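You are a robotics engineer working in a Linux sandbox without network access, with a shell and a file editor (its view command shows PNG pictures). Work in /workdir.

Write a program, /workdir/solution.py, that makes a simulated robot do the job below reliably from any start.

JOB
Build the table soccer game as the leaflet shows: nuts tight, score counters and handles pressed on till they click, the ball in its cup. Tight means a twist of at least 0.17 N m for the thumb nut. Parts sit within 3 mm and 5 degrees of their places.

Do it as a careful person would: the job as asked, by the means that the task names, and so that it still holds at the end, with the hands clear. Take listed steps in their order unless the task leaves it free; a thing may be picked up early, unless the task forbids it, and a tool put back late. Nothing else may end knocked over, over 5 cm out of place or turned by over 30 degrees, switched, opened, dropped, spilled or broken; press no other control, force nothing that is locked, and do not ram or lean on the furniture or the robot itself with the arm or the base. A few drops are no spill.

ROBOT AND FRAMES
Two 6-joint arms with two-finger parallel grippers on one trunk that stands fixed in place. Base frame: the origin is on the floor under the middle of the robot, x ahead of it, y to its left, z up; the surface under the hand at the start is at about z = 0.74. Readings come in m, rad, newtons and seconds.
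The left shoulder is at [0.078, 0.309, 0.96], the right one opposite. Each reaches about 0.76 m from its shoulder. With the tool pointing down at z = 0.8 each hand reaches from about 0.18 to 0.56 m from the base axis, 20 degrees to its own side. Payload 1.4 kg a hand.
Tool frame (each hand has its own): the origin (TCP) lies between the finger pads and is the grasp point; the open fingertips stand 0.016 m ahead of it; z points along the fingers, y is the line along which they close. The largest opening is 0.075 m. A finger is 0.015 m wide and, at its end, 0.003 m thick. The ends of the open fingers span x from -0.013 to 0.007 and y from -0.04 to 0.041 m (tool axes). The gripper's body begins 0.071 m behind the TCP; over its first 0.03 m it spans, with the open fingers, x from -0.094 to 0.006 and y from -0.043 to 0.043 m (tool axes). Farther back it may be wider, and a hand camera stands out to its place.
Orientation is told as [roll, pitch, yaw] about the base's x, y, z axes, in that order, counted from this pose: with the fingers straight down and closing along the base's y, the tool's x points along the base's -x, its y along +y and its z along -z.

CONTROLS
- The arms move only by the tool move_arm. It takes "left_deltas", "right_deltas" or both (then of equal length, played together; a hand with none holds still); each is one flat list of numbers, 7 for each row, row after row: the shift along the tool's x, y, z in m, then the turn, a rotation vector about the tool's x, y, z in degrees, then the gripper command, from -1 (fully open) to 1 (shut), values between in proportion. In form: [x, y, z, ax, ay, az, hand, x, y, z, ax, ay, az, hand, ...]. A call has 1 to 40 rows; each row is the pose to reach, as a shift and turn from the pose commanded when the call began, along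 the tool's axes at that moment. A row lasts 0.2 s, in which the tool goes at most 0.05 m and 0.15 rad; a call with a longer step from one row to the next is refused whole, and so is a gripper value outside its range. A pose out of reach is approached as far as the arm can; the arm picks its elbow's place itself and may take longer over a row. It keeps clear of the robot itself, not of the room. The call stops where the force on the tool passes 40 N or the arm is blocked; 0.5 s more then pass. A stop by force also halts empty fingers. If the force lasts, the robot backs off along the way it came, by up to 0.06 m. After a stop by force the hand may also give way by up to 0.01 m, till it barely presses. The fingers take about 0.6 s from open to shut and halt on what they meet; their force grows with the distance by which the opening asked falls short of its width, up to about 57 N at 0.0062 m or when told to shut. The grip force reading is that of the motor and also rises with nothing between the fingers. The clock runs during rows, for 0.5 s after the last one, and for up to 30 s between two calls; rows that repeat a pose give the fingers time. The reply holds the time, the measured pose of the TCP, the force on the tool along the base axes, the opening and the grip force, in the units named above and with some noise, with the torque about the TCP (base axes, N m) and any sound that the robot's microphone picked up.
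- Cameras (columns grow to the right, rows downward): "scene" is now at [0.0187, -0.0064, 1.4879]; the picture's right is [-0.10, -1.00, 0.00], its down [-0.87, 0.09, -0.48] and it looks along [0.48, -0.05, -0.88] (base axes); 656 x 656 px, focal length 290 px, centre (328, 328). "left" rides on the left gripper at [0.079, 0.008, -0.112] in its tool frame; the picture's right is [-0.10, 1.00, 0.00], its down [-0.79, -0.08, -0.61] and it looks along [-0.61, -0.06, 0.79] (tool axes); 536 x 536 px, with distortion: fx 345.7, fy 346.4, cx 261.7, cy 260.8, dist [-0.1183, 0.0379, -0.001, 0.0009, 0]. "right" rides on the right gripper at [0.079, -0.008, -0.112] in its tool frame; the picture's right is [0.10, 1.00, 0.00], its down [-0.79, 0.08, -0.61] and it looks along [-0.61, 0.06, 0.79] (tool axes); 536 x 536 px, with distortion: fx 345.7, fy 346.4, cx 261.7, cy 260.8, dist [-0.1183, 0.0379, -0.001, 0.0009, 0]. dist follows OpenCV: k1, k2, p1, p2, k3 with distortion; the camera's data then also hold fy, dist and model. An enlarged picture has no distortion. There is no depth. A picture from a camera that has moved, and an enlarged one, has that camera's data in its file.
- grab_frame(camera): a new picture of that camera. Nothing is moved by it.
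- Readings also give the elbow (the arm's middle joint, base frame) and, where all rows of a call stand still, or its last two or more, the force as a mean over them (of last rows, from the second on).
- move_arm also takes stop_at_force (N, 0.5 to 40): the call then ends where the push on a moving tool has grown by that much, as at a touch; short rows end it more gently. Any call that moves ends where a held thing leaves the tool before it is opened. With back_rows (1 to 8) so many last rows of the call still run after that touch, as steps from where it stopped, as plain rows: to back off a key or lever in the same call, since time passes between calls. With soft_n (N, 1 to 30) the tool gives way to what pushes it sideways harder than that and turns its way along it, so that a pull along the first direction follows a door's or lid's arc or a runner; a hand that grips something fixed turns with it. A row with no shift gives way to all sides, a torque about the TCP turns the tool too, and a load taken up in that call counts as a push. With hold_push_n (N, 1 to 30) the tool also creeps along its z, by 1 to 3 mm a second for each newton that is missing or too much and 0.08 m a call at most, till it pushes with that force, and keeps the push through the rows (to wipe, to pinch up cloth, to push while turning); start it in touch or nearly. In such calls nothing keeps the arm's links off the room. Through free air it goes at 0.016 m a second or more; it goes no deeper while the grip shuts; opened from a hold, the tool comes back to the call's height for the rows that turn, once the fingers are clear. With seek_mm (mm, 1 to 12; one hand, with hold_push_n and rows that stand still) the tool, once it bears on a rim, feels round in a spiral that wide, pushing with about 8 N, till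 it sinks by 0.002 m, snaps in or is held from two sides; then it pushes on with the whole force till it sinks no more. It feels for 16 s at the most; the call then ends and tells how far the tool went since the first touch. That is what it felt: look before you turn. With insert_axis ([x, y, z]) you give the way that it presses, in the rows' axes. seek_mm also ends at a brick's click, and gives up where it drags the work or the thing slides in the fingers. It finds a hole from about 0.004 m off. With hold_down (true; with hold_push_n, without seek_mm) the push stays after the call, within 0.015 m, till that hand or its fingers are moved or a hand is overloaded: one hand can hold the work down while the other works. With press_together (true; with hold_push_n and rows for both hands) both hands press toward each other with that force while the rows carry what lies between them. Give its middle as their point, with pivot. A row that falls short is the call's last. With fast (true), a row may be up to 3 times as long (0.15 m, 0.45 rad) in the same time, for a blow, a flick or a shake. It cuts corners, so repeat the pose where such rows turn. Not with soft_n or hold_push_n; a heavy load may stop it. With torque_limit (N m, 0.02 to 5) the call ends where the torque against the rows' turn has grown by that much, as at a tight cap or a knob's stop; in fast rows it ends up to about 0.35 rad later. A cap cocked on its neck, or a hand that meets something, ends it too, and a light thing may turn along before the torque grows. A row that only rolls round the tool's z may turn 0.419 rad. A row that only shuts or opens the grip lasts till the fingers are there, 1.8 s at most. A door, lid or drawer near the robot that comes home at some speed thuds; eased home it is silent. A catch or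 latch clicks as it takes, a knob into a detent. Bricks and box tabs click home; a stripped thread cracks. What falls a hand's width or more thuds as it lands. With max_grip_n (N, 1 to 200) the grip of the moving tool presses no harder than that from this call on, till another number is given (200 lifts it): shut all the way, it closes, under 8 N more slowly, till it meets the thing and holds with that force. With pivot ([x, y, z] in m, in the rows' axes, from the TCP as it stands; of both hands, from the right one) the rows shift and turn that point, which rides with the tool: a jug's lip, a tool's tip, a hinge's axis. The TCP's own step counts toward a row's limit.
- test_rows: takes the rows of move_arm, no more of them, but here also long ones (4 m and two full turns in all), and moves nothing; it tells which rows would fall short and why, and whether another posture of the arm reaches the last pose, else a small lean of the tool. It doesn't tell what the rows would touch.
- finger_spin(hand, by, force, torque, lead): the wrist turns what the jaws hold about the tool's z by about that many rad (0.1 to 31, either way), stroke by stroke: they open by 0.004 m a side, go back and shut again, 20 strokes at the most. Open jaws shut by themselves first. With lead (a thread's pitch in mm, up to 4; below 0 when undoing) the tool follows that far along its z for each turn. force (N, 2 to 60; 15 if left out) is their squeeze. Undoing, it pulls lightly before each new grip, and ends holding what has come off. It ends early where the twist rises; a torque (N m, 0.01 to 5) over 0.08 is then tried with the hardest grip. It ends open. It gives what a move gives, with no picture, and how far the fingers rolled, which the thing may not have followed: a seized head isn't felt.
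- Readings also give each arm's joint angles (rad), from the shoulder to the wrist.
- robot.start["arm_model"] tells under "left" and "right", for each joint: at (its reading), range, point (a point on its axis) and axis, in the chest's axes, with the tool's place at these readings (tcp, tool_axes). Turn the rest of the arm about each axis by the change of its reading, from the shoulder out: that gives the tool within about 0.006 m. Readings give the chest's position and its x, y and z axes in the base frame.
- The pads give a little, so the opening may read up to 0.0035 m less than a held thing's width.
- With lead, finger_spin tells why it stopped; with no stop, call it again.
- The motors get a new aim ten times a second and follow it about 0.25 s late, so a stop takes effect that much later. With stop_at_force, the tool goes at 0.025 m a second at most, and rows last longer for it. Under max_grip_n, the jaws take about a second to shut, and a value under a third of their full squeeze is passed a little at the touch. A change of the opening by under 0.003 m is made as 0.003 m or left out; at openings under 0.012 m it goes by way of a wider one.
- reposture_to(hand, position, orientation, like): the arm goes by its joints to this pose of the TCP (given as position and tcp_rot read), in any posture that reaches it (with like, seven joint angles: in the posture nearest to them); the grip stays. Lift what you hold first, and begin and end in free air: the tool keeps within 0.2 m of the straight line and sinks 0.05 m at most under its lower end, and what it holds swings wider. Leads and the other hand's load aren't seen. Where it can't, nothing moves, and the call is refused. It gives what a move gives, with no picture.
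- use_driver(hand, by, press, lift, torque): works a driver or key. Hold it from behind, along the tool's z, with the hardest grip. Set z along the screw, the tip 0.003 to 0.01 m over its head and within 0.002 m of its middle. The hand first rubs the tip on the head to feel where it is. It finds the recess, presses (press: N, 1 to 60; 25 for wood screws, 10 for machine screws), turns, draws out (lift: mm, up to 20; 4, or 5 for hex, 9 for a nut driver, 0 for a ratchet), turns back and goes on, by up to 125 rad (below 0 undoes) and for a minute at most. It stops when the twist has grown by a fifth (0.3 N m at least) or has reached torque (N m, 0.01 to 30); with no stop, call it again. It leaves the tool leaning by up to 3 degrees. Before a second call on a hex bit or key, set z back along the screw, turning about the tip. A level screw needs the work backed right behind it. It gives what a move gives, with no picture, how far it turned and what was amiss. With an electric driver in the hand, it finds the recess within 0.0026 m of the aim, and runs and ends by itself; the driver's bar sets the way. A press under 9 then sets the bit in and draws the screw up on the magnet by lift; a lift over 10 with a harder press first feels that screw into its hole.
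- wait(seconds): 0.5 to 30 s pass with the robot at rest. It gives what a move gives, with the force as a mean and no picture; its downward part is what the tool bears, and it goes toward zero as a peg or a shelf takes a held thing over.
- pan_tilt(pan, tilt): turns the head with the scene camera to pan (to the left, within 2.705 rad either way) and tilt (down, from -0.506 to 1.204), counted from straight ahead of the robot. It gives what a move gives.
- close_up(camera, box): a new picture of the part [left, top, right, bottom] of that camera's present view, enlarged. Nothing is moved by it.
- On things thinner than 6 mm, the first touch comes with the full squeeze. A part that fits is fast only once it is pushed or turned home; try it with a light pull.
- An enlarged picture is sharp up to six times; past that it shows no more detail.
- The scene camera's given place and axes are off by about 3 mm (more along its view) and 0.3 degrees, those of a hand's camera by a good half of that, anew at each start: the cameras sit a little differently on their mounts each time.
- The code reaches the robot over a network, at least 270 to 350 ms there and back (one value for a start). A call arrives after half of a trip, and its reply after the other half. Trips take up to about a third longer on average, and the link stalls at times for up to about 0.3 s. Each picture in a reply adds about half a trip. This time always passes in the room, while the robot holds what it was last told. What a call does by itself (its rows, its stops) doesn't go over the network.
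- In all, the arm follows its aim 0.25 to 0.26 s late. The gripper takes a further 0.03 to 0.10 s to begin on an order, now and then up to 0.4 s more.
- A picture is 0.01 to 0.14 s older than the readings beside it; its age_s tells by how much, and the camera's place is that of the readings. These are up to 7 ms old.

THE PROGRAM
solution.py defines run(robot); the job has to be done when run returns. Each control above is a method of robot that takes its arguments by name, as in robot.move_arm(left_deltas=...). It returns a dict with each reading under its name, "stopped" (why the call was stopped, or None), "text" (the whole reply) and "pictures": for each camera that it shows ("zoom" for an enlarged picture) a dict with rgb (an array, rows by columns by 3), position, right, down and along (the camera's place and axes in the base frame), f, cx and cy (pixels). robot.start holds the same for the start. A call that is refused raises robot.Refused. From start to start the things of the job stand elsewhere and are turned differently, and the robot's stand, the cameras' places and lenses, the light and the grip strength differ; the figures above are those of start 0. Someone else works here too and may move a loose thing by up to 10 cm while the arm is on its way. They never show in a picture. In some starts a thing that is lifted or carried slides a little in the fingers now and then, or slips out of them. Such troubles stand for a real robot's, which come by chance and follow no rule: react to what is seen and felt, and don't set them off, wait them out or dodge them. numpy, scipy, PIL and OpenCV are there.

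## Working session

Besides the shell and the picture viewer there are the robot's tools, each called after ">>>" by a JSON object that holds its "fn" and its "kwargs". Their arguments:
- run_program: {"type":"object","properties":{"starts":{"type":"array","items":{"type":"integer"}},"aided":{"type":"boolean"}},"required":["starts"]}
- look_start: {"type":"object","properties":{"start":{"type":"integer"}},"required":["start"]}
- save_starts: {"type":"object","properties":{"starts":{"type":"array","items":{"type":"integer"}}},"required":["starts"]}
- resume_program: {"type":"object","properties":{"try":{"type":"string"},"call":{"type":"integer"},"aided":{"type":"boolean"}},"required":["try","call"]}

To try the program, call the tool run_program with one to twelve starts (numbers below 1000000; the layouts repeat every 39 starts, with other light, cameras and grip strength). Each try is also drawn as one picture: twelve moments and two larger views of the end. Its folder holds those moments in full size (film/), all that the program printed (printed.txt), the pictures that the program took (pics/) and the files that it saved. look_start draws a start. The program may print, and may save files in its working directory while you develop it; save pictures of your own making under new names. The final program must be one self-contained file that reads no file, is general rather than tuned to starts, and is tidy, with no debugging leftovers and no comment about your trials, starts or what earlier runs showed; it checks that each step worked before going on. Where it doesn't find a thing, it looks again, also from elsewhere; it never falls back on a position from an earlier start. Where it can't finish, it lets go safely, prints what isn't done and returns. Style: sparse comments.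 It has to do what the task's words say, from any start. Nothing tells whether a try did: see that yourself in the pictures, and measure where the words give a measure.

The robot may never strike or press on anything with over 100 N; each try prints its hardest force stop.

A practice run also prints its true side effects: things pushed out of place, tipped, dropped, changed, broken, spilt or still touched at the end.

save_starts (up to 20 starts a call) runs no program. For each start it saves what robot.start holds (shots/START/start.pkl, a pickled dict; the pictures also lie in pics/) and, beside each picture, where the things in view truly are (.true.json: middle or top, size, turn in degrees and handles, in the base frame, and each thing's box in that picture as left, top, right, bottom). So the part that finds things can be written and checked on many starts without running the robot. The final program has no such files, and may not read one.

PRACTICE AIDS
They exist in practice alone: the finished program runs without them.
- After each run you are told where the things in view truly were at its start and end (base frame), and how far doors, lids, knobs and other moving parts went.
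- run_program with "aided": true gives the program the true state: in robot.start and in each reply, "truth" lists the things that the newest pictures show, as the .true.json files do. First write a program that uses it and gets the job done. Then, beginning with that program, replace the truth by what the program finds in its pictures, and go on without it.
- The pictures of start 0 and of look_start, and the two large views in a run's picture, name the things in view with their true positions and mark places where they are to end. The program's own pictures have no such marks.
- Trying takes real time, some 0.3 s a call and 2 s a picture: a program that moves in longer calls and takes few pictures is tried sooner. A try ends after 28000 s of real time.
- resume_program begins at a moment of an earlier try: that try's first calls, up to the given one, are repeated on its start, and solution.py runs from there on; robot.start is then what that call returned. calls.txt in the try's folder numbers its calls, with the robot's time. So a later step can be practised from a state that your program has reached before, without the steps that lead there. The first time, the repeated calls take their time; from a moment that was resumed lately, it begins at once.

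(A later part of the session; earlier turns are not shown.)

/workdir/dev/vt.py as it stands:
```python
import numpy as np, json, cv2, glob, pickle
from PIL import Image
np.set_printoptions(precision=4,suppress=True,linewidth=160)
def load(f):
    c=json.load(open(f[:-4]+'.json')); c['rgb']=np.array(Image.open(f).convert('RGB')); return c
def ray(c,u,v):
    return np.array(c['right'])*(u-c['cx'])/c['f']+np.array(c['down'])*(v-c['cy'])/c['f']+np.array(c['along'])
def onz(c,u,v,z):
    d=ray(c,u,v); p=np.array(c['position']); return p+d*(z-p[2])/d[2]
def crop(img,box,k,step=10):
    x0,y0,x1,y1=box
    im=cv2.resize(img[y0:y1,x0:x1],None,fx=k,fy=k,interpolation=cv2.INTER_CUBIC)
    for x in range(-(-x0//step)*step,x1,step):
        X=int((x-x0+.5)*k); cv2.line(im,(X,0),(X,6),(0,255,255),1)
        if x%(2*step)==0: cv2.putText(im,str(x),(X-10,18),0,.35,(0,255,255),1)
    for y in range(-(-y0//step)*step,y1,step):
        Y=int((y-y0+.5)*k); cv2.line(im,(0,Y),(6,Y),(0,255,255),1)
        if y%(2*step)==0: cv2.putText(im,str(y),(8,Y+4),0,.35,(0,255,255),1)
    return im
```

```bash
cd /workdir && ls -la && wc -l src/*.py dev/*.py
```

```text
total 44
drwxr-xr-x  8 agent agent 4096 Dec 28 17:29 .
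drwxr-xr-x 22 root  root  4096 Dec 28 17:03 ..
drwxr-xr-x  2 agent agent 4096 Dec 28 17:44 dev
drwxr-xr-x  2 agent agent 4096 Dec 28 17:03 pics
drwxr-xr-x 11 agent agent 4096 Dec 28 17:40 runs
drwxr-xr-x 29 agent agent 4096 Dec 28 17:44 shots
-rw-r--r--  1 agent agent 6522 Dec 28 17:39 solution.py
drwxr-xr-x  2 agent agent 4096 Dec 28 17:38 src
drwxr-xr-x  3 agent agent 4096 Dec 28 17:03 start0
   69 src/a_base.py
   56 src/a_kin.py
   87 src/b_solid.py
  147 src/d_fit.py
   47 dev/casefit.py
   53 dev/casefit2.py
   18 dev/e1.py
   40 dev/e2.py
   32 dev/e3.py
   48 dev/e4.py
   14 dev/fric.py
   37 dev/kin0.py
   39 dev/kinfit.py
   30 dev/kinfit0.py
   13 dev/lay.py
   13 dev/mont.py
    7 dev/pm.py
   19 dev/vt.py
  769 total
```

```bash
cd /workdir && cat src/a_base.py src/a_kin.py src/b_solid.py
```

```text
"""Builds the table soccer game with two arms, guided by the hand cameras."""
import itertools

import cv2
import numpy as np
from scipy.spatial.transform import Rotation

MM = 1e-3
TABLE = 0.74
X, Y, Z = np.eye(3)
DOWN = np.diag([-1.0, 1.0, -1.0])
norm = np.linalg.norm
rad = np.radians


# ---------------------------------------------------------------- frames

def turn(w):
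    return cv2.Rodrigues(np.asarray(w, float))[0]


def rotvec(R):
    return Rotation.from_matrix(R).as_rotvec()


def frame(p=(0, 0, 0), R=None):
    T = np.eye(4)
    T[:3, 3] = p
    if R is not None:
        T[:3, :3] = R
    return T


def flat(x, y, yaw, z=TABLE):
    return frame((x, y, z), turn(Z * yaw))


def inv(T):
    return frame(-T[:3, :3].T @ T[:3, 3], T[:3, :3].T)


def put(T, P):
    return np.asarray(P, float) @ T[:3, :3].T + T[:3, 3]


def shifted(T, d):
    return frame(T[:3, 3] + d, T[:3, :3])


def nudge(T, v):
    return T @ frame(v[:3], turn(v[3:]))


def gap(A, B):
    """The shift and turn, in A's axes, that lead from A to B."""
    D = inv(A) @ B
    return np.r_[D[:3, 3], rotvec(D[:3, :3])]


def yaw_of(T):
    return np.arctan2(T[1, 0], T[0, 0])


def wrap(a):
    return (a + np.pi) % (2 * np.pi) - np.pi


def unit(v):
    return v / np.maximum(norm(v, axis=-1, keepdims=True), 1e-12)


# ---------------------------------------------------------------- arm geometry

BASE = {"left": np.array([0.06, 0.3, 0.96]), "right": np.array([0.06, -0.3, 0.96])}
SHOULDER, UPPER, FORE, BEND, WRIST = 0.02, 0.264, 0.2522, 0.24, 0.0738
HAND = np.array([0.0443, 0.0, 0.1664])
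LOW = np.array([-2.5, -1.53, BEND, -1.535, -1.535, -2.059])
HIGH = np.array([2.5, 2.05, 3.05, 1.535, 1.535, 2.059])


def joints(side, T):
    """Joint angles for tool poses; the elbow's falls below its limit where they are out of reach."""
    R = T[..., :3, :3]
    d = T[..., :3, 3] - R @ HAND - BASE[side]
    a = np.arctan2(d[..., 1], d[..., 0])
    ca, sa = np.cos(a)[..., None], np.sin(a)[..., None]
    R = R @ DOWN
    m0, m1, m2 = ca * R[..., 0, :] + sa * R[..., 1, :], ca * R[..., 1, :] - sa * R[..., 0, :], R[..., 2, :]
    pitch = np.arctan2(m0[..., 2], m2[..., 2])
    r = np.hypot(d[..., 0], d[..., 1]) - SHOULDER + WRIST * np.sin(pitch)
    z = d[..., 2] + WRIST * np.cos(pitch)
    k = (r * r + z * z - UPPER ** 2 - FORE ** 2) / (2 * UPPER * FORE)
    e = np.arccos(np.clip(k, -1, 1))
    lift = np.arctan2(r, z) - np.arctan2(FORE * np.sin(e), UPPER + FORE * np.cos(e))
    return np.stack([a, lift, e + BEND - np.maximum(k - 1, 0), np.pi + pitch - lift - e - BEND,
                     -np.arcsin(np.clip(m1[..., 2], -1, 1)), np.arctan2(m1[..., 0], m1[..., 1])], -1)


def slack(side, T):
    """How far the nearest joint is from its limit, in rad."""
    q = joints(side, T)
    room = np.minimum(q - LOW, HIGH - q)
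    room[..., 2] *= 0.4
    return room.min(-1)


def links(side, q):
    """The joints' axes and places, and the tool's pose."""
    A = turn(Z * q[0])
    out, across = A[:, 0], A[:, 1]
    shoulder = BASE[side] + SHOULDER * out
    elbow = shoulder + UPPER * (np.sin(q[1]) * out + np.cos(q[1]) * Z)
    fore = q[1] + q[2] - BEND
    wrist = elbow + FORE * (np.sin(fore) * out + np.cos(fore) * Z)
    P = A @ turn(Y * (q[1] + q[2] + q[3] - np.pi))
    centre = wrist - WRIST * P[:, 2]
    R = P @ turn(X * q[4]) @ turn(Z * q[5]) @ DOWN
    axes = np.array([Z, across, across, across, P[:, 0], -R[:, 2]])
    return axes, np.array([BASE[side], shoulder, elbow, wrist, centre, centre]), frame(centre + R @ HAND, R)


def weight_torques(axes, at, T):
    masses = [(1, 1.2, (at[1] + at[2]) / 2), (2, 1.0, (at[2] + at[3]) / 2), (3, 0.8, (at[3] + at[4]) / 2),
              (5, 0.8, put(T, (-0.04, 0, -0.11)))]
    return sum(np.sum(np.cross(p - at, -9.8 * m * Z) * axes, 1) * (np.arange(6) <= i) for i, m, p in masses)


# ---------------------------------------------------------------- solid models (dimensions in mm)

def box(x0, x1, y0, y1, z0, z1):
    return np.array([[(x0, y0, z), (x1, y0, z), (x1, y1, z), (x0, y1, z)] for z in (z0, z1)], float)


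def lathe(profile, at=(0, 0, 0), axis=2, sides=16):
    """A convex body of revolution from (height, radius) pairs."""
    a = (np.arange(sides) + 0.5) * 2 * np.pi / sides
    rings = np.array([np.c_[r * np.cos(a), r * np.sin(a), np.full(sides, h)] for h, r in profile])
    return np.roll(rings, axis - 2, axis=2) + at


def circle(r, at=(0, 0, 0), axis=2, sides=24):
    ring = lathe([(0, r)], at, axis, sides)[0]
    return list(zip(ring, np.roll(ring, -1, 0)))


def outline(*corners):
    return list(zip(corners[:-1], corners[1:]))


class Body:
    """Convex solids, with sample points on their edges and on marks drawn on them."""

    def __init__(self, solids, marks=(), stripes=(), step=4.0):
        self.solids = [np.asarray(s, float) * MM for s in solids]
        planes, self.first, edges = [], [], []
        for s in self.solids:
            mid, nxt = s.mean((0, 1)), np.roll(s, -1, 1)
            side = unit(np.cross(nxt[1:] - s[:-1], s[1:] - nxt[:-1]))
            side *= np.sign(np.sum(side * (s[:-1] + nxt[1:] - 2 * mid), -1))[..., None]
            caps = [unit(np.cross(r[1] - r[0], r[2] - r[0])) for r in (s[0], s[-1])]
            caps = [n * np.sign(n @ (r[0] - mid)) for n, r in zip(caps, (s[0], s[-1]))]
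            normals = np.r_[side.reshape(-1, 3), caps]
            self.first.append(sum(map(len, planes)))
            planes.append(np.c_[normals, -(s.reshape(-1, 3) @ normals.T).max(0)])
            bands = [np.tile(caps[0], (s.shape[1], 1)), *side, np.tile(caps[1], (s.shape[1], 1))]
            for i, ring in enumerate(s):
                edges += zip(ring, nxt[i], bands[i], bands[i + 1], itertools.repeat(0))
                if i:
                    edges += zip(s[i - 1], ring, bands[i], np.roll(bands[i], 1, 0), itertools.repeat(0))
        self.planes = np.concatenate(planes)
        for kind, lines in ((1, marks), (2, stripes)):
            edges += [(np.array(a) * MM, np.array(b) * MM, Z, Z, kind) for a, b in lines]
        rows = []
        for a, b, n1, n2, kind in edges:
            n = int(norm(b - a) / (step * MM) + 0.613) or 1
            rows += [np.r_[a + (b - a) * (i + 0.5) / n, unit(b - a), n1, n2, kind, norm(b - a) / n]
                     for i in range(n)]
        rows = np.array(rows)
        p, n1, n2 = rows[:, :3], rows[:, 6:9], rows[:, 9:12]
        covered = self.inside(p + (n1 - n2) * 2e-4) != self.inside(p + (n2 - n1) * 2e-4)
        buried = self.inside(p + (n1 + n2) * 2e-4)
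        square = np.abs(np.sum(n1 * n2, 1)) < 0.1
        rows = rows[(rows[:, 12] > 0) | ~(buried | (covered & square))]
        self.p, self.dir, self.n1, self.n2 = (rows[:, i:i + 3] for i in (0, 3, 6, 9))
        self.kind, self.length = rows[:, 12].astype(int), rows[:, 13]
        self.sharp = np.sum(self.n1 * self.n2, 1) < 0.3
        self.corners = np.concatenate([s.reshape(-1, 3) for s in self.solids])
        self.low, self.high = self.corners.min(0), self.corners.max(0)

    def distance(self, P):
        """A lower bound of each point's distance from the body; negative inside."""
        s = P @ self.planes[:, :3].T + self.planes[:, 3]
        return np.maximum.reduceat(s, self.first, 1).min(1)

    def inside(self, P):
        return self.distance(P) < 0

    def hides(self, P, eye, grow):
        sp = (P @ self.planes[:, :3].T + (self.planes[:, 3] - grow)).astype(np.float32)
        se = (self.planes[:, :3] @ eye + self.planes[:, 3] - grow).astype(np.float32)
        t = sp / (sp - se + 1e-12)
        enter = np.where(sp > 0, np.where(se > 0, 2, t), 0)
        leave = np.where((se > 0) & (sp <= 0), t, 1)
        return (np.maximum.reduceat(enter, self.first, 1) < np.minimum.reduceat(leave, self.first, 1)).any(1)

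    def seen(self, eye):
        """The samples that form a visible edge from this eye point, and which of them are outlines."""
        v = eye - self.p
        f1, f2 = np.sum(v * self.n1, 1) > 0, np.sum(v * self.n2, 1) > 0
        i = np.flatnonzero((f1 != f2) | (self.sharp & f1) | (self.kind > 0))
        i = i[~self.hides(self.p[i], eye, -0.15 * MM)]
        return i, (f1 != f2)[i]
```

```bash
cd /workdir && cat src/d_fit.py dev/casefit.py dev/kinfit0.py
```

```text
# ---------------------------------------------------------------- fitting models to pictures

class View:
    """A picture without distortion, its camera's pose and what may hide things in it."""

    def __init__(self, picture, pose, screens=()):
        self.rgb = picture["rgb"]
        self.image = cv2.GaussianBlur(self.rgb.astype(np.float32), (0, 0), 0.7)
        self.f = picture["f"]
        self.centre = np.array([picture["cx"], picture["cy"]]) - 0.5
        self.size = np.array(self.rgb.shape[1::-1])
        self.pose = pose
        self.screens = list(screens)

    def pixels(self, P):
        q = put(inv(self.pose), P)
        return q[..., :2] / np.maximum(q[..., 2:], 1e-3) * self.f + self.centre

    def rays(self, uv):
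        d = (np.asarray(uv, float) - self.centre) / self.f
        return np.concatenate([d, np.ones_like(d[..., :1])], -1) @ self.pose[:3, :3].T

    def on_level(self, uv, z):
        d, eye = self.rays(uv), self.pose[:3, 3]
        return eye + d * ((z - eye[2]) / np.minimum(d[..., 2:], -1e-3))

    def shows(self, P, others=(), border=3):
        uv = self.pixels(P)
        ok = np.all((uv > border) & (uv < self.size - 1 - border), 1)
        for body, T, grow in [*self.screens, *others]:
            Ti = inv(T)
            if ok.any():
                ok[ok] = ~body.hides(put(Ti, P[ok]), put(Ti, self.pose[:3, 3]), grow)
        return ok

    def sample(self, uv, image=None):
        uv = np.asarray(uv, np.float32)
        grid = uv.reshape(len(uv), -1, 2)
        out = cv2.remap(self.image if image is None else image, grid, None, cv2.INTER_LINEAR,
                        borderMode=cv2.BORDER_REPLICATE)
        return out.reshape(uv.shape[:-1] + (-1,))


def edge_samples(view, body, T, others):
    """Visible edge samples: index, pixel, outward normal, outline flag, pixels per step of the body."""
    i, rim = body.seen(put(inv(T), view.pose[:3, 3]))
    ok = view.shows(put(T, body.p[i]), others)
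    i, rim = i[ok], rim[ok]
    C = inv(view.pose) @ T
    q, d = put(C, body.p[i]), body.dir[i] @ C[:3, :3].T
    along = d[:, :2] - q[:, :2] / q[:, 2:] * d[:, 2:]
    n = unit(along)[:, ::-1] * [1, -1]
    g = np.c_[n, -np.sum(n * q[:, :2], 1) / q[:, 2]] * (view.f / q[:, 2:]) @ C[:3, :3]
    side = np.where(np.sum(g * (body.n1[i] + body.n2[i]), 1) < 0, -1, 1)[:, None]
    n, g = n * side, g * side
    span = norm(along, axis=1) * body.length[i] * view.f / q[:, 2]
    uv = q[:, :2] / q[:, 2:] * view.f + view.centre
    return i, uv, n, rim, np.c_[g, np.cross(body.p[i], g)], np.minimum(span / 6, 1)


def edge_candidates(view, uv, n, stripe, rim, reach, tint):
    """The likeliest edge places along each normal, and their strengths from 0 to 1."""
    s = np.arange(-reach - 4, reach + 5)
    grid = uv[:, None, None] + s[:, None, None] * n[:, None, None] + \
        np.array([-1.5, 0, 1.5])[:, None] * (n[:, ::-1] * [1, -1])[:, None, None]
    patch = view.sample(grid)
    line = patch.mean(2)
    across = norm(patch[:, 4:-4, 2] - patch[:, 4:-4, 0], axis=-1) / 1.5
    strength = norm(line[:, 5:-3] - line[:, 3:-5], axis=-1)
    if stripe.any():
        pale = line[stripe].min(2)
        strength[stripe] = 1.5 * (2 * pale[:, 4:-4] - pale[:, 7:-1] - pale[:, 1:-7]
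                                  - np.abs(pale[:, 7:-1] - pale[:, 1:-7]) * 0.7)
    mid, before, after = strength[:, 1:-1], strength[:, :-2], strength[:, 2:]
    place = s[5:-5] + np.clip(0.5 * (before - after) / np.minimum(before + after - 2 * mid, -1e-3), -0.5, 0.5)
    net = np.maximum(mid - across[:, 1:-1] - 5, 0) * ((mid >= before) & (mid > after))
    power = net / (net + 25)
    if tint is not None:
        own = tint(line)
        inner, outer = own[:, 3:-7], own[:, 7:-3]
        power *= np.where(rim[:, None], inner * (1 - 0.7 * outer), 0.5 * np.maximum(inner, outer))
    best = np.argsort(-power, 1)[:, :5]
    return np.take_along_axis(place, best, 1), np.take_along_axis(power, best, 1)


class Fit:
    def __init__(self, pose, score=0.0, count=0.0, spread=None):
        self.pose, self.score, self.count = pose, score, count
        self.spread = np.eye(6) if spread is None else spread

    def doubt(self, point=(0, 0, 0)):
        """How far this point of the body may be off."""
        J = np.c_[np.eye(3), np.cross(np.eye(3), point).T]
        return np.sqrt(np.trace(J @ self.spread @ J.T))


def loose(mm, degrees):
    """A covariance of shifts and turns about a body's own axes."""
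    return np.diag(np.r_[np.ones(3) * mm * MM, rad(np.ones(3) * degrees)] ** 2 + 1e-12)


def fit(views, body, T0, spread, others=(), tint=None, rounds=3):
    """The pose near T0 at which the body's edges best meet those in the pictures."""
    root = np.linalg.cholesky(spread + 1e-14 * np.eye(6))
    rng = np.random.default_rng(1)
    z = np.zeros(6)
    for k in range(rounds):
        T, found = nudge(T0, root @ z), []
        for view in views:
            i, uv, n, rim, J, weight = edge_samples(view, body, T, others)
            if len(i) < 6:
                continue
            J = J @ root
            reach = int(np.clip(2.5 * np.percentile(norm(J, axis=1), 80) + 3, 6, 48)) if k == 0 else 7
            weight = weight * np.where(body.kind[i] == 2, 2, 1)
            found.append((J, weight, *edge_candidates(view, uv, n, body.kind[i] == 2, rim, reach, tint)))
        if not found:
            return Fit(T0, spread=spread)
        J, weight, place, power = (np.concatenate(a) for a in zip(*found))
        place = place + (J @ z)[:, None]

        def match(zs, blur):
            d = place - (zs @ J.T)[..., None]
            return power * np.exp(-0.5 * (d / blur) ** 2), d

        def merit(zs, blur):
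            return match(zs, blur)[0].max(-1) @ weight - 0.5 * np.sum(zs ** 2, -1)

        def settle(z, blurs):
            for blur in blurs:
                like, d = match(z, blur)
                like = like / (like.sum(1, keepdims=True) + 0.15) * (weight * 0.5 / blur ** 2)[:, None]
                H = J.T @ (J * like.sum(1)[:, None]) + np.eye(6)
                z = z + np.linalg.solve(H, J.T @ np.sum(like * d, 1) - z)
            return z, H

        if k == 0:
            wide = np.clip(np.median(norm(J, axis=1)) / 3, 1.5, 5)
            zs = np.r_[[z], rng.normal(size=(250, 6)) * 1.1]
            zs = np.r_[[z], zs[np.argsort(-merit(zs, wide))[:5]]]
            zs = np.array([settle(s, np.geomspace(wide, 1, 9))[0] for s in zs])
            z = zs[np.argmax(merit(zs, 1.2))]
        z, H = settle(z, (1.5, 1.0, 0.8, 0.7, 0.7))
    hit = np.minimum(match(z, 1.2)[0].max(1) / 0.4, 1)
    return Fit(nudge(T0, root @ z), hit @ weight / weight.sum(), hit @ weight, root @ np.linalg.inv(H) @ root.T)
import sys; sys.path.insert(0,'/workdir/dev')
for f in ('a_base','b_solid'): exec(open(f'/workdir/src/{f}.py').read())
from vt import *
G=dict(L=150,W=95,Li=140,Wi=83,H=54,hf=8,a=132,b=76.5,r=24.5,bx=100.5,by=39.5,s1=33.5,s2=100.5,sw=3.5,sz=44,sx=131,sy=89,sr=3,sh=81,px=145,py=42,pr=2,ph=62,m=30,lx=175.5,ly=40,lt=172.5,lh=14,cx=-163,cy=-69,cr=12,ci=7.5,c0=28,c1=36,H2=54)
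def case(g):
    class o: pass
    o.__dict__; g=type('g',(),g)
    S=[]
    for s in (1,-1):
        ys=sorted((s*g.Wi,s*g.W))
        S.append(box(-g.L,g.L,*ys,0,g.sz))
        xs=[-g.L,-g.s2-g.sw,-g.s2+g.sw,-g.s1-g.sw,-g.s1+g.sw,g.s1-g.sw,g.s1+g.sw,g.s2-g.sw,g.s2+g.sw,g.L]
        for i in range(5): S.append(box(xs[2*i],xs[2*i+1],*ys,g.sz,g.H))
        for e in (1,-1):
            S.append(box(*sorted((e*g.Li,e*g.L)),*sorted((s*g.m,s*g.Wi)),0,g.H2))
            S.append(lathe([(g.H,g.sr),(g.sh,g.sr)],(e*g.sx,s*g.sy,0),sides=12))
            S.append(lathe([(g.H,g.pr),(g.ph,g.pr)],(e*g.px,s*g.py,0),sides=12))
        S.append(box(*sorted((s*g.L,s*g.lt)),-g.ly,g.ly,0,g.hf))
        S.append(box(*sorted((s*g.lt,s*g.lx)),-g.ly,g.ly,0,g.lh))
    S.append(box(-g.L,g.L,-g.Wi,g.Wi,0,g.hf))
    S.append(lathe([(g.c0,g.cr),(g.c1,g.cr)],(g.cx,g.cy,0)))
    z=g.hf+.2
    st=outline((g.a,g.b,z),(-g.a,g.b,z),(-g.a,-g.b,z),(g.a,-g.b,z),(g.a,g.b,z))+[((0,-g.b,z),(0,g.b,z))]+circle(g.r,(0,0,z),sides=48)
    mk=circle(g.ci,(g.cx,g.cy,g.c1))
    for e in (1,-1):
        st+=outline((e*g.a,g.by,z),(e*g.bx,g.by,z),(e*g.bx,-g.by,z),(e*g.a,-g.by,z))
        mk+=[((e*g.Li,-g.Wi,z),(e*g.Li,g.Wi,z)),((-g.Li,e*g.Wi,z),(g.Li,e*g.Wi,z))]
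    return Body(S,mk,st)
def camT(c): 
    R=np.array([c['right'],c['down'],c['along']]).T; u,_,v=np.linalg.svd(R); return frame(c['position'],u@v)
def proj(c,Tc,P):
    q=put(Tc,P); return q[:,:2]/q[:,2:]*c['f']+[c['cx']-.5,c['cy']-.5]
def draw(c,Tc,B,k=2):
    im=cv2.resize(c['rgb'],None,fx=k,fy=k,interpolation=cv2.INTER_CUBIC)
    i,_=B.seen(inv(Tc)[:3,3]); i=i[put(Tc,B.p[i])[:,2]>0.02]
    a=(proj(c,Tc,B.p[i]-B.dir[i]*B.length[i,None]*.25)+.5)*k-.5; b=(proj(c,Tc,B.p[i]+B.dir[i]*B.length[i,None]*.25)+.5)*k-.5
    for p,q in zip(a,b):
        if np.abs(p).max()<5000: cv2.line(im,tuple((p*16).astype(int)),tuple((q*16).astype(int)),(0,0,255),1,cv2.LINE_AA,4)
    return im
if __name__=='__main__':
    B=case(G); print(len(B.p),len(B.planes))
    fs=sorted(glob.glob('/workdir/runs/004_start0/pics/*_zoom.png'))
    from mont import mont
    ims=[]
    for f in [fs[i] for i in (0,3,5,8,11,18)]:
        c=load(f); ims.append(draw(c,inv(camT(c))@flat(.509,-.195,0),B,1))
    mont(ims,3,536)
from casefit import *
exec(open('/workdir/src/d_fit.py').read())
import os
g=pickle.load(open('/tmp/cf.pkl','rb'))[0]
g.update(L=150,Li=138,Wi=83,H=54,H2=54,hf=10,a=132,b=76.7,r=24.4,bx=99.9,by=39.5,s1=34,s2=100,sw=3.8,sz=47,sx=131.6,sy=89,sr=2.9,sh=77.5,px=144,py=42,pr=2,ph=62,m=31,lx=175.5,lt=172.5,lh=17.5)
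B=case(g)
def fingers(w):
    S=[]
    for s in (1,-1):
        def ring(z,x0,x1,t): return [(x0,s*w/2,z),(x1,s*w/2,z),(x1,s*(w/2+t),z),(x0,s*(w/2+t),z)]
        S.append([ring(16,-6,0,3),ring(-71,-70,6,38)])
    S.append(box(-94,6,-60,60,-140,-66))
    return Body(S,step=8)
F=fingers(75)
def toolT(e,h): return frame(e[h+'_position'],Rotation.from_euler('xyz',e[h+'_tcp_rot']).as_matrix()@DOWN)
if __name__=='__main__':
  out={}
  for s in (1,2,3,4):
    t=[t for t in json.load(open(f'/workdir/shots/{s}/pics/000_scene.true.json'))['things'] if 'case' in t['name']][0]
    T0=flat(*t['centre'][:2],rad(t['yaw']+90)); rec=[]
    for f in sorted(glob.glob(f'/workdir/runs/006_start{s}/p_*.pkl')):
        c,e,last=pickle.load(open(f,'rb')); h='left' if 'left' in f else 'right'
        v=View(c,camT(c),[(F,toolT(last,h),0.003)])
        r=fit([v],B,T0,loose(8,2.5),rounds=4)
        if r.score<0.7: r=max([r,fit([v],B,r.pose,loose(8,2.5),rounds=4)],key=lambda r:r.score)
        d=gap(T0,r.pose)
        if f[-5]=='a' and s==1: print(os.path.basename(f),np.round(d[:3]*1000,1),np.round(np.degrees(d[3:]),2),round(r.score,2),round(r.count))
        rec.append(dict(h=h,tag=os.path.basename(f)[2:-4],cam=v.pose,tool=toolT(last,h),rel=inv(v.pose)@r.pose,score=r.score,count=r.count,spread=r.spread,T0=T0,q=last[h+'_joint angles'],F=last[h+'_contact_force'],M=last[h+'_ft_torque']))
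    out[s]=rec; print(s,np.round(np.sort([r['score'] for r in rec])[:8],2))
  pickle.dump(out,open('/tmp/kin.pkl','wb'))
```

```bash
cd /workdir && cat dev/kinfit.py dev/kin0.py; cat solution.py | head -150; ls runs shots
```

```text
import sys; sys.path.insert(0,'/workdir/dev')
for f in ('a_base','a_kin'): exec(open(f'/workdir/src/{f}.py').read())
from vt import *
from scipy.optimize import least_squares
D=pickle.load(open('/tmp/kin.pkl','rb'))
def model(r,x):
    o=0 if r['h']=='left' else 17
    p=x[o:o+17]; q=r['qq']
    T=links(r['h'],q+p[:6]+np.r_[0,p[6:11]]*r['tau'])[2]
    return nudge(T@r['mount'],p[11:17])
def res(x,rec,raw=False):
    C=nudge(rec[0]['T0'],np.r_[x[34:36],0,0,0,x[36]]); out=[]
    for r in rec:
        M=model(r,x); tool=M@inv(r['mount']); seen=C@inv(r['rel'])@inv(r['mount'])
        out.append(np.r_[(seen[:3,3]-tool[:3,3])*1000,np.degrees(rotvec(seen[:3,:3]@tool[:3,:3].T))])
    out=np.array(out)
    if raw: return out
    pr=np.r_[[0.05]*6,[0.02]*5,[0.0015]*3,[0.004]*3]
    return np.r_[(out/[.7,.7,.7,.2,.2,.2]).ravel(),x/np.r_[pr,pr,.0005,.0005,.006]]
for s,rec in D.items():
    for r in rec:
        r['qq']=joints(r['h'],r['tool']); ax,at,T=links(r['h'],r['qq']); r['tau']=weight_torques(ax,at,T); r['mount']=inv(r['tool'])@r['cam']
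    for h in ('left','right'):
        ms=[r['mount'] for r in rec if r['h']==h]; g=np.array([gap(ms[0],m) for m in ms]); m=nudge(ms[0],g.mean(0))
        for r in rec:
            if r['h']==h: r['mount']=m; r['qq']=joints(h,r['cam']@inv(m))
    rec=[r for r in rec if r['score']>0.7]
    o=least_squares(res,np.zeros(37),args=(rec,),loss='soft_l1',x_scale=0.01); x=o.x; R=res(x,rec,True)
    print('start',s,len(rec))
    for h,k in (('left',0),('right',17)):
        m=np.array([r['h']==h for r in rec])
        if not m.any(): continue
        print(' ',h,'off',np.degrees(x[k:k+6]).round(2),'comp',np.degrees(x[k+6:k+11]).round(2),'mount',(x[k+11:k+14]*1000).round(1),np.degrees(x[k+14:k+17]).round(2))
        print('    med abs',np.median(np.abs(R[m]),0).round(2),'90%',np.percentile(np.abs(R[m]),90,axis=0).round(2))
    if s==4:
        for r,e in zip(rec,R):
            if r['h']=='right':
                ax,at,T=links(r['h'],r['qq']); J=np.c_[np.cross(ax,T[:3,3]-at),ax].T
                print(r['tag'],e.round(2),np.degrees(np.linalg.solve(J,np.r_[e[:3]/1000,rad(e[3:])])).round(2),r['tau'][3:].round(2),np.degrees(r['qq'][4:]).round())
import numpy as np, pickle
from scipy.spatial.transform import Rotation as Rot
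DOWN=np.diag([-1.,1.,-1.])
def rot(rpy): return Rot.from_euler('xyz',rpy).as_matrix()@DOWN
def rpyd(r,p,y): return rot(np.radians([r,p,y]))
class Bot:
    def __init__(s,robot):
        s.r=robot; s.last=robot.start; s.log=[]; s.grip={'left':-1,'right':-1}; s.n=0
    def call(s,name,**k):
        r=getattr(s.r,name)(**k); s.n+=1
        e={a:b for a,b in r.items() if a!='pictures'}
        e['pictures']={c:{a:b for a,b in p.items() if a!='rgb'} for c,p in r.get('pictures',{}).items()}
        s.log.append((s.n,name,k,e))
        if 'left_position' in r: s.last=r
        return r
    def pose(s,h): return np.array(s.last[h+'_position']),rot(s.last[h+'_tcp_rot'])
    def go(s,h,p,R,step=0.04,**k):
        p0,R0=s.pose(h); d=R0.T@(np.array(p)-p0); w=Rot.from_matrix(R0.T@R).as_rotvec()
        n=int(min(40,max(1,np.ceil(max(np.linalg.norm(d)/step,np.linalg.norm(w)/0.13)))))
        rows=[]
        for i in range(1,n+1): rows+= [*(d*i/n),*np.degrees(w*i/n),s.grip[h]]
        return s.call('move_arm',**{h+'_deltas':[float(x) for x in rows]},**k)
    def save(s): pickle.dump(s.log,open('log.pkl','wb'))
def zoom_at(b,h,P,rad,tag):
    if h=='scene':
        c=b.r.start['pictures']['scene']; pc=np.array(c['position']); Rc=np.array([c['right'],c['down'],c['along']]).T
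    else:
        c=b.r.start['pictures'][h]; p0=np.array(b.r.start[h+'_position']); R0=rot(b.r.start[h+'_tcp_rot'])
        p,R=b.pose(h); pc=p+R@R0.T@(c['position']-p0); Rc=R@R0.T@np.array([c['right'],c['down'],c['along']]).T
    q=Rc.T@(np.array(P)-pc); x=q[:2]/q[2]; r2=x@x
    if h!='scene': x=x*(1-.1183*r2+.0379*r2*r2)
    u=x*c['f']+[c['cx'],c['cy']]; r=rad/q[2]*c['f']; n=c['rgb'].shape[0]
    u=np.clip(u,r,n-r)
    o=b.call('close_up',camera=h,box=[float(v) for v in (u[0]-r,u[1]-r,u[0]+r,u[1]+r)])
    keep(b,o,tag); return o
def keep(b,o,tag):
    pickle.dump((list(o['pictures'].values())[0],b.log[-1][3],{k:v for k,v in b.last.items() if k!='pictures'}),open(f'p_{tag}.pkl','wb'))
"""Builds the table soccer game with two arms, guided by the hand cameras."""
import itertools

import cv2
import numpy as np
from scipy.spatial.transform import Rotation

MM = 1e-3
TABLE = 0.74
X, Y, Z = np.eye(3)
DOWN = np.diag([-1.0, 1.0, -1.0])
norm = np.linalg.norm
rad = np.radians


# ---------------------------------------------------------------- frames

def turn(w):
    return cv2.Rodrigues(np.asarray(w, float))[0]


def rotvec(R):
    return Rotation.from_matrix(R).as_rotvec()


def frame(p=(0, 0, 0), R=None):
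    T = np.eye(4)
    T[:3, 3] = p
    if R is not None:
        T[:3, :3] = R
    return T


def flat(x, y, yaw, z=TABLE):
    return frame((x, y, z), turn(Z * yaw))


def inv(T):
    return frame(-T[:3, :3].T @ T[:3, 3], T[:3, :3].T)


def put(T, P):
    return np.asarray(P, float) @ T[:3, :3].T + T[:3, 3]


def shifted(T, d):
    return frame(T[:3, 3] + d, T[:3, :3])


def nudge(T, v):
    return T @ frame(v[:3], turn(v[3:]))


def gap(A, B):
    """The shift and turn, in A's axes, that lead from A to B."""
    D = inv(A) @ B
    return np.r_[D[:3, 3], rotvec(D[:3, :3])]


def yaw_of(T):
    return np.arctan2(T[1, 0], T[0, 0])


def wrap(a):
    return (a + np.pi) % (2 * np.pi) - np.pi


def unit(v):
    return v / np.maximum(norm(v, axis=-1, keepdims=True), 1e-12)


# ---------------------------------------------------------------- arm geometry

BASE = {"left": np.array([0.06, 0.3, 0.96]), "right": np.array([0.06, -0.3, 0.96])}
SHOULDER, UPPER, FORE, BEND, WRIST = 0.02, 0.264, 0.2522, 0.24, 0.0738
HAND = np.array([0.0443, 0.0, 0.1664])
LOW = np.array([-2.5, -1.53, BEND, -1.535, -1.535, -2.059])
HIGH = np.array([2.5, 2.05, 3.05, 1.535, 1.535, 2.059])


def joints(side, T):
    """Joint angles for tool poses; the elbow's falls below its limit where they are out of reach."""
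    R = T[..., :3, :3]
    d = T[..., :3, 3] - R @ HAND - BASE[side]
    a = np.arctan2(d[..., 1], d[..., 0])
    ca, sa = np.cos(a)[..., None], np.sin(a)[..., None]
    R = R @ DOWN
    m0, m1, m2 = ca * R[..., 0, :] + sa * R[..., 1, :], ca * R[..., 1, :] - sa * R[..., 0, :], R[..., 2, :]
    pitch = np.arctan2(m0[..., 2], m2[..., 2])
    r = np.hypot(d[..., 0], d[..., 1]) - SHOULDER + WRIST * np.sin(pitch)
    z = d[..., 2] + WRIST * np.cos(pitch)
    k = (r * r + z * z - UPPER ** 2 - FORE ** 2) / (2 * UPPER * FORE)
    e = np.arccos(np.clip(k, -1, 1))
    lift = np.arctan2(r, z) - np.arctan2(FORE * np.sin(e), UPPER + FORE * np.cos(e))
    return np.stack([a, lift, e + BEND - np.maximum(k - 1, 0), np.pi + pitch - lift - e - BEND,
                     -np.arcsin(np.clip(m1[..., 2], -1, 1)), np.arctan2(m1[..., 0], m1[..., 1])], -1)


def slack(side, T):
    """How far the nearest joint is from its limit, in rad."""
    q = joints(side, T)
    room = np.minimum(q - LOW, HIGH - q)
    room[..., 2] *= 0.4
    return room.min(-1)


def links(side, q):
    """The joints' axes and places, and the tool's pose."""
    A = turn(Z * q[0])
    out, across = A[:, 0], A[:, 1]
    shoulder = BASE[side] + SHOULDER * out
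    elbow = shoulder + UPPER * (np.sin(q[1]) * out + np.cos(q[1]) * Z)
    fore = q[1] + q[2] - BEND
    wrist = elbow + FORE * (np.sin(fore) * out + np.cos(fore) * Z)
    P = A @ turn(Y * (q[1] + q[2] + q[3] - np.pi))
    centre = wrist - WRIST * P[:, 2]
    R = P @ turn(X * q[4]) @ turn(Z * q[5]) @ DOWN
    axes = np.array([Z, across, across, across, P[:, 0], -R[:, 2]])
    return axes, np.array([BASE[side], shoulder, elbow, wrist, centre, centre]), frame(centre + R @ HAND, R)


def weight_torques(axes, at, T):
    masses = [(1, 1.2, (at[1] + at[2]) / 2), (2, 1.0, (at[2] + at[3]) / 2), (3, 0.8, (at[3] + at[4]) / 2),
              (5, 0.8, put(T, (-0.04, 0, -0.11)))]
    return sum(np.sum(np.cross(p - at, -9.8 * m * Z) * axes, 1) * (np.arange(6) <= i) for i, m, p in masses)
import pickle
np.set_printoptions(precision=2,suppress=True,linewidth=170)
def toolT(e,h): return frame(e[h+'_position'],Rotation.from_euler('xyz',e[h+'_tcp_rot']).as_matrix()@DOWN)
def run(robot):
    h='right'; rng=np.random.default_rng(0); log=[]
    S=dict(C=toolT(robot.start,h),e=robot.start,g=-1)
    def send(P,tag,**k):
        rows=[]
        for T in P:
            d=gap(S['C'],T); rows+=[*d[:3],*np.degrees(d[3:]),S['g']]
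        qp=joints(h,S['C'] if len(P)<3 else P[-3])
        e=robot.move_arm(**{h+'_deltas':[float(x) for x in rows]},**k); S['C']=P[-1]; S['e']=e
        T=toolT(e,h); q=joints(h,T); qc=joints(h,S['C'])
        ax,at,_=links(h,q); J=np.c_[np.cross(ax,T[:3,3]-at),ax].T; tau=J.T@np.r_[e[h+'_contact_force'],e[h+'_ft_torque']]
        print(tag,'dir',''.join('+' if x>2e-3 else '-' if x<-2e-3 else '0' for x in qc-qp),'lag',np.degrees(qc-q),'tau',tau,'p',(T[:3,3]-S['C'][:3,3])*1000,'F',e[h+'_contact_force'],e['stopped'] or '')
        log.append((tag,P,k,{a:b for a,b in e.items() if a!='pictures'}))
        return e
    def line(T,step=0.04):
        d=gap(S['C'],T); n=int(max(1,np.ceil(max(norm(d[:3])/step,norm(d[3:])/0.13))))
        return [nudge(S['C'],d*i/n) for i in range(1,n+1)]
    for i in range(14):
        while True:
            T=frame([rng.uniform(.3,.5),rng.uniform(-.4,-.1),rng.uniform(.88,.97)],turn(Z*rng.uniform(-1,1))@turn(rng.normal(size=3)*.12)@DOWN)
            if all(slack(h,p)>0.12 for p in line(T)): break
        send(line(T)+[T,T][:i%3],'big')
runs:
002_start1
003_start0
004_start0
005_start0
006_start1
006_start2
006_start3
006_start4
007_start0

shots:
0
1
10
11
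12
13
14
15
16
17
18
19
2
20
21
22
23
24
25
26
3
4
5
6
7
8
9
```

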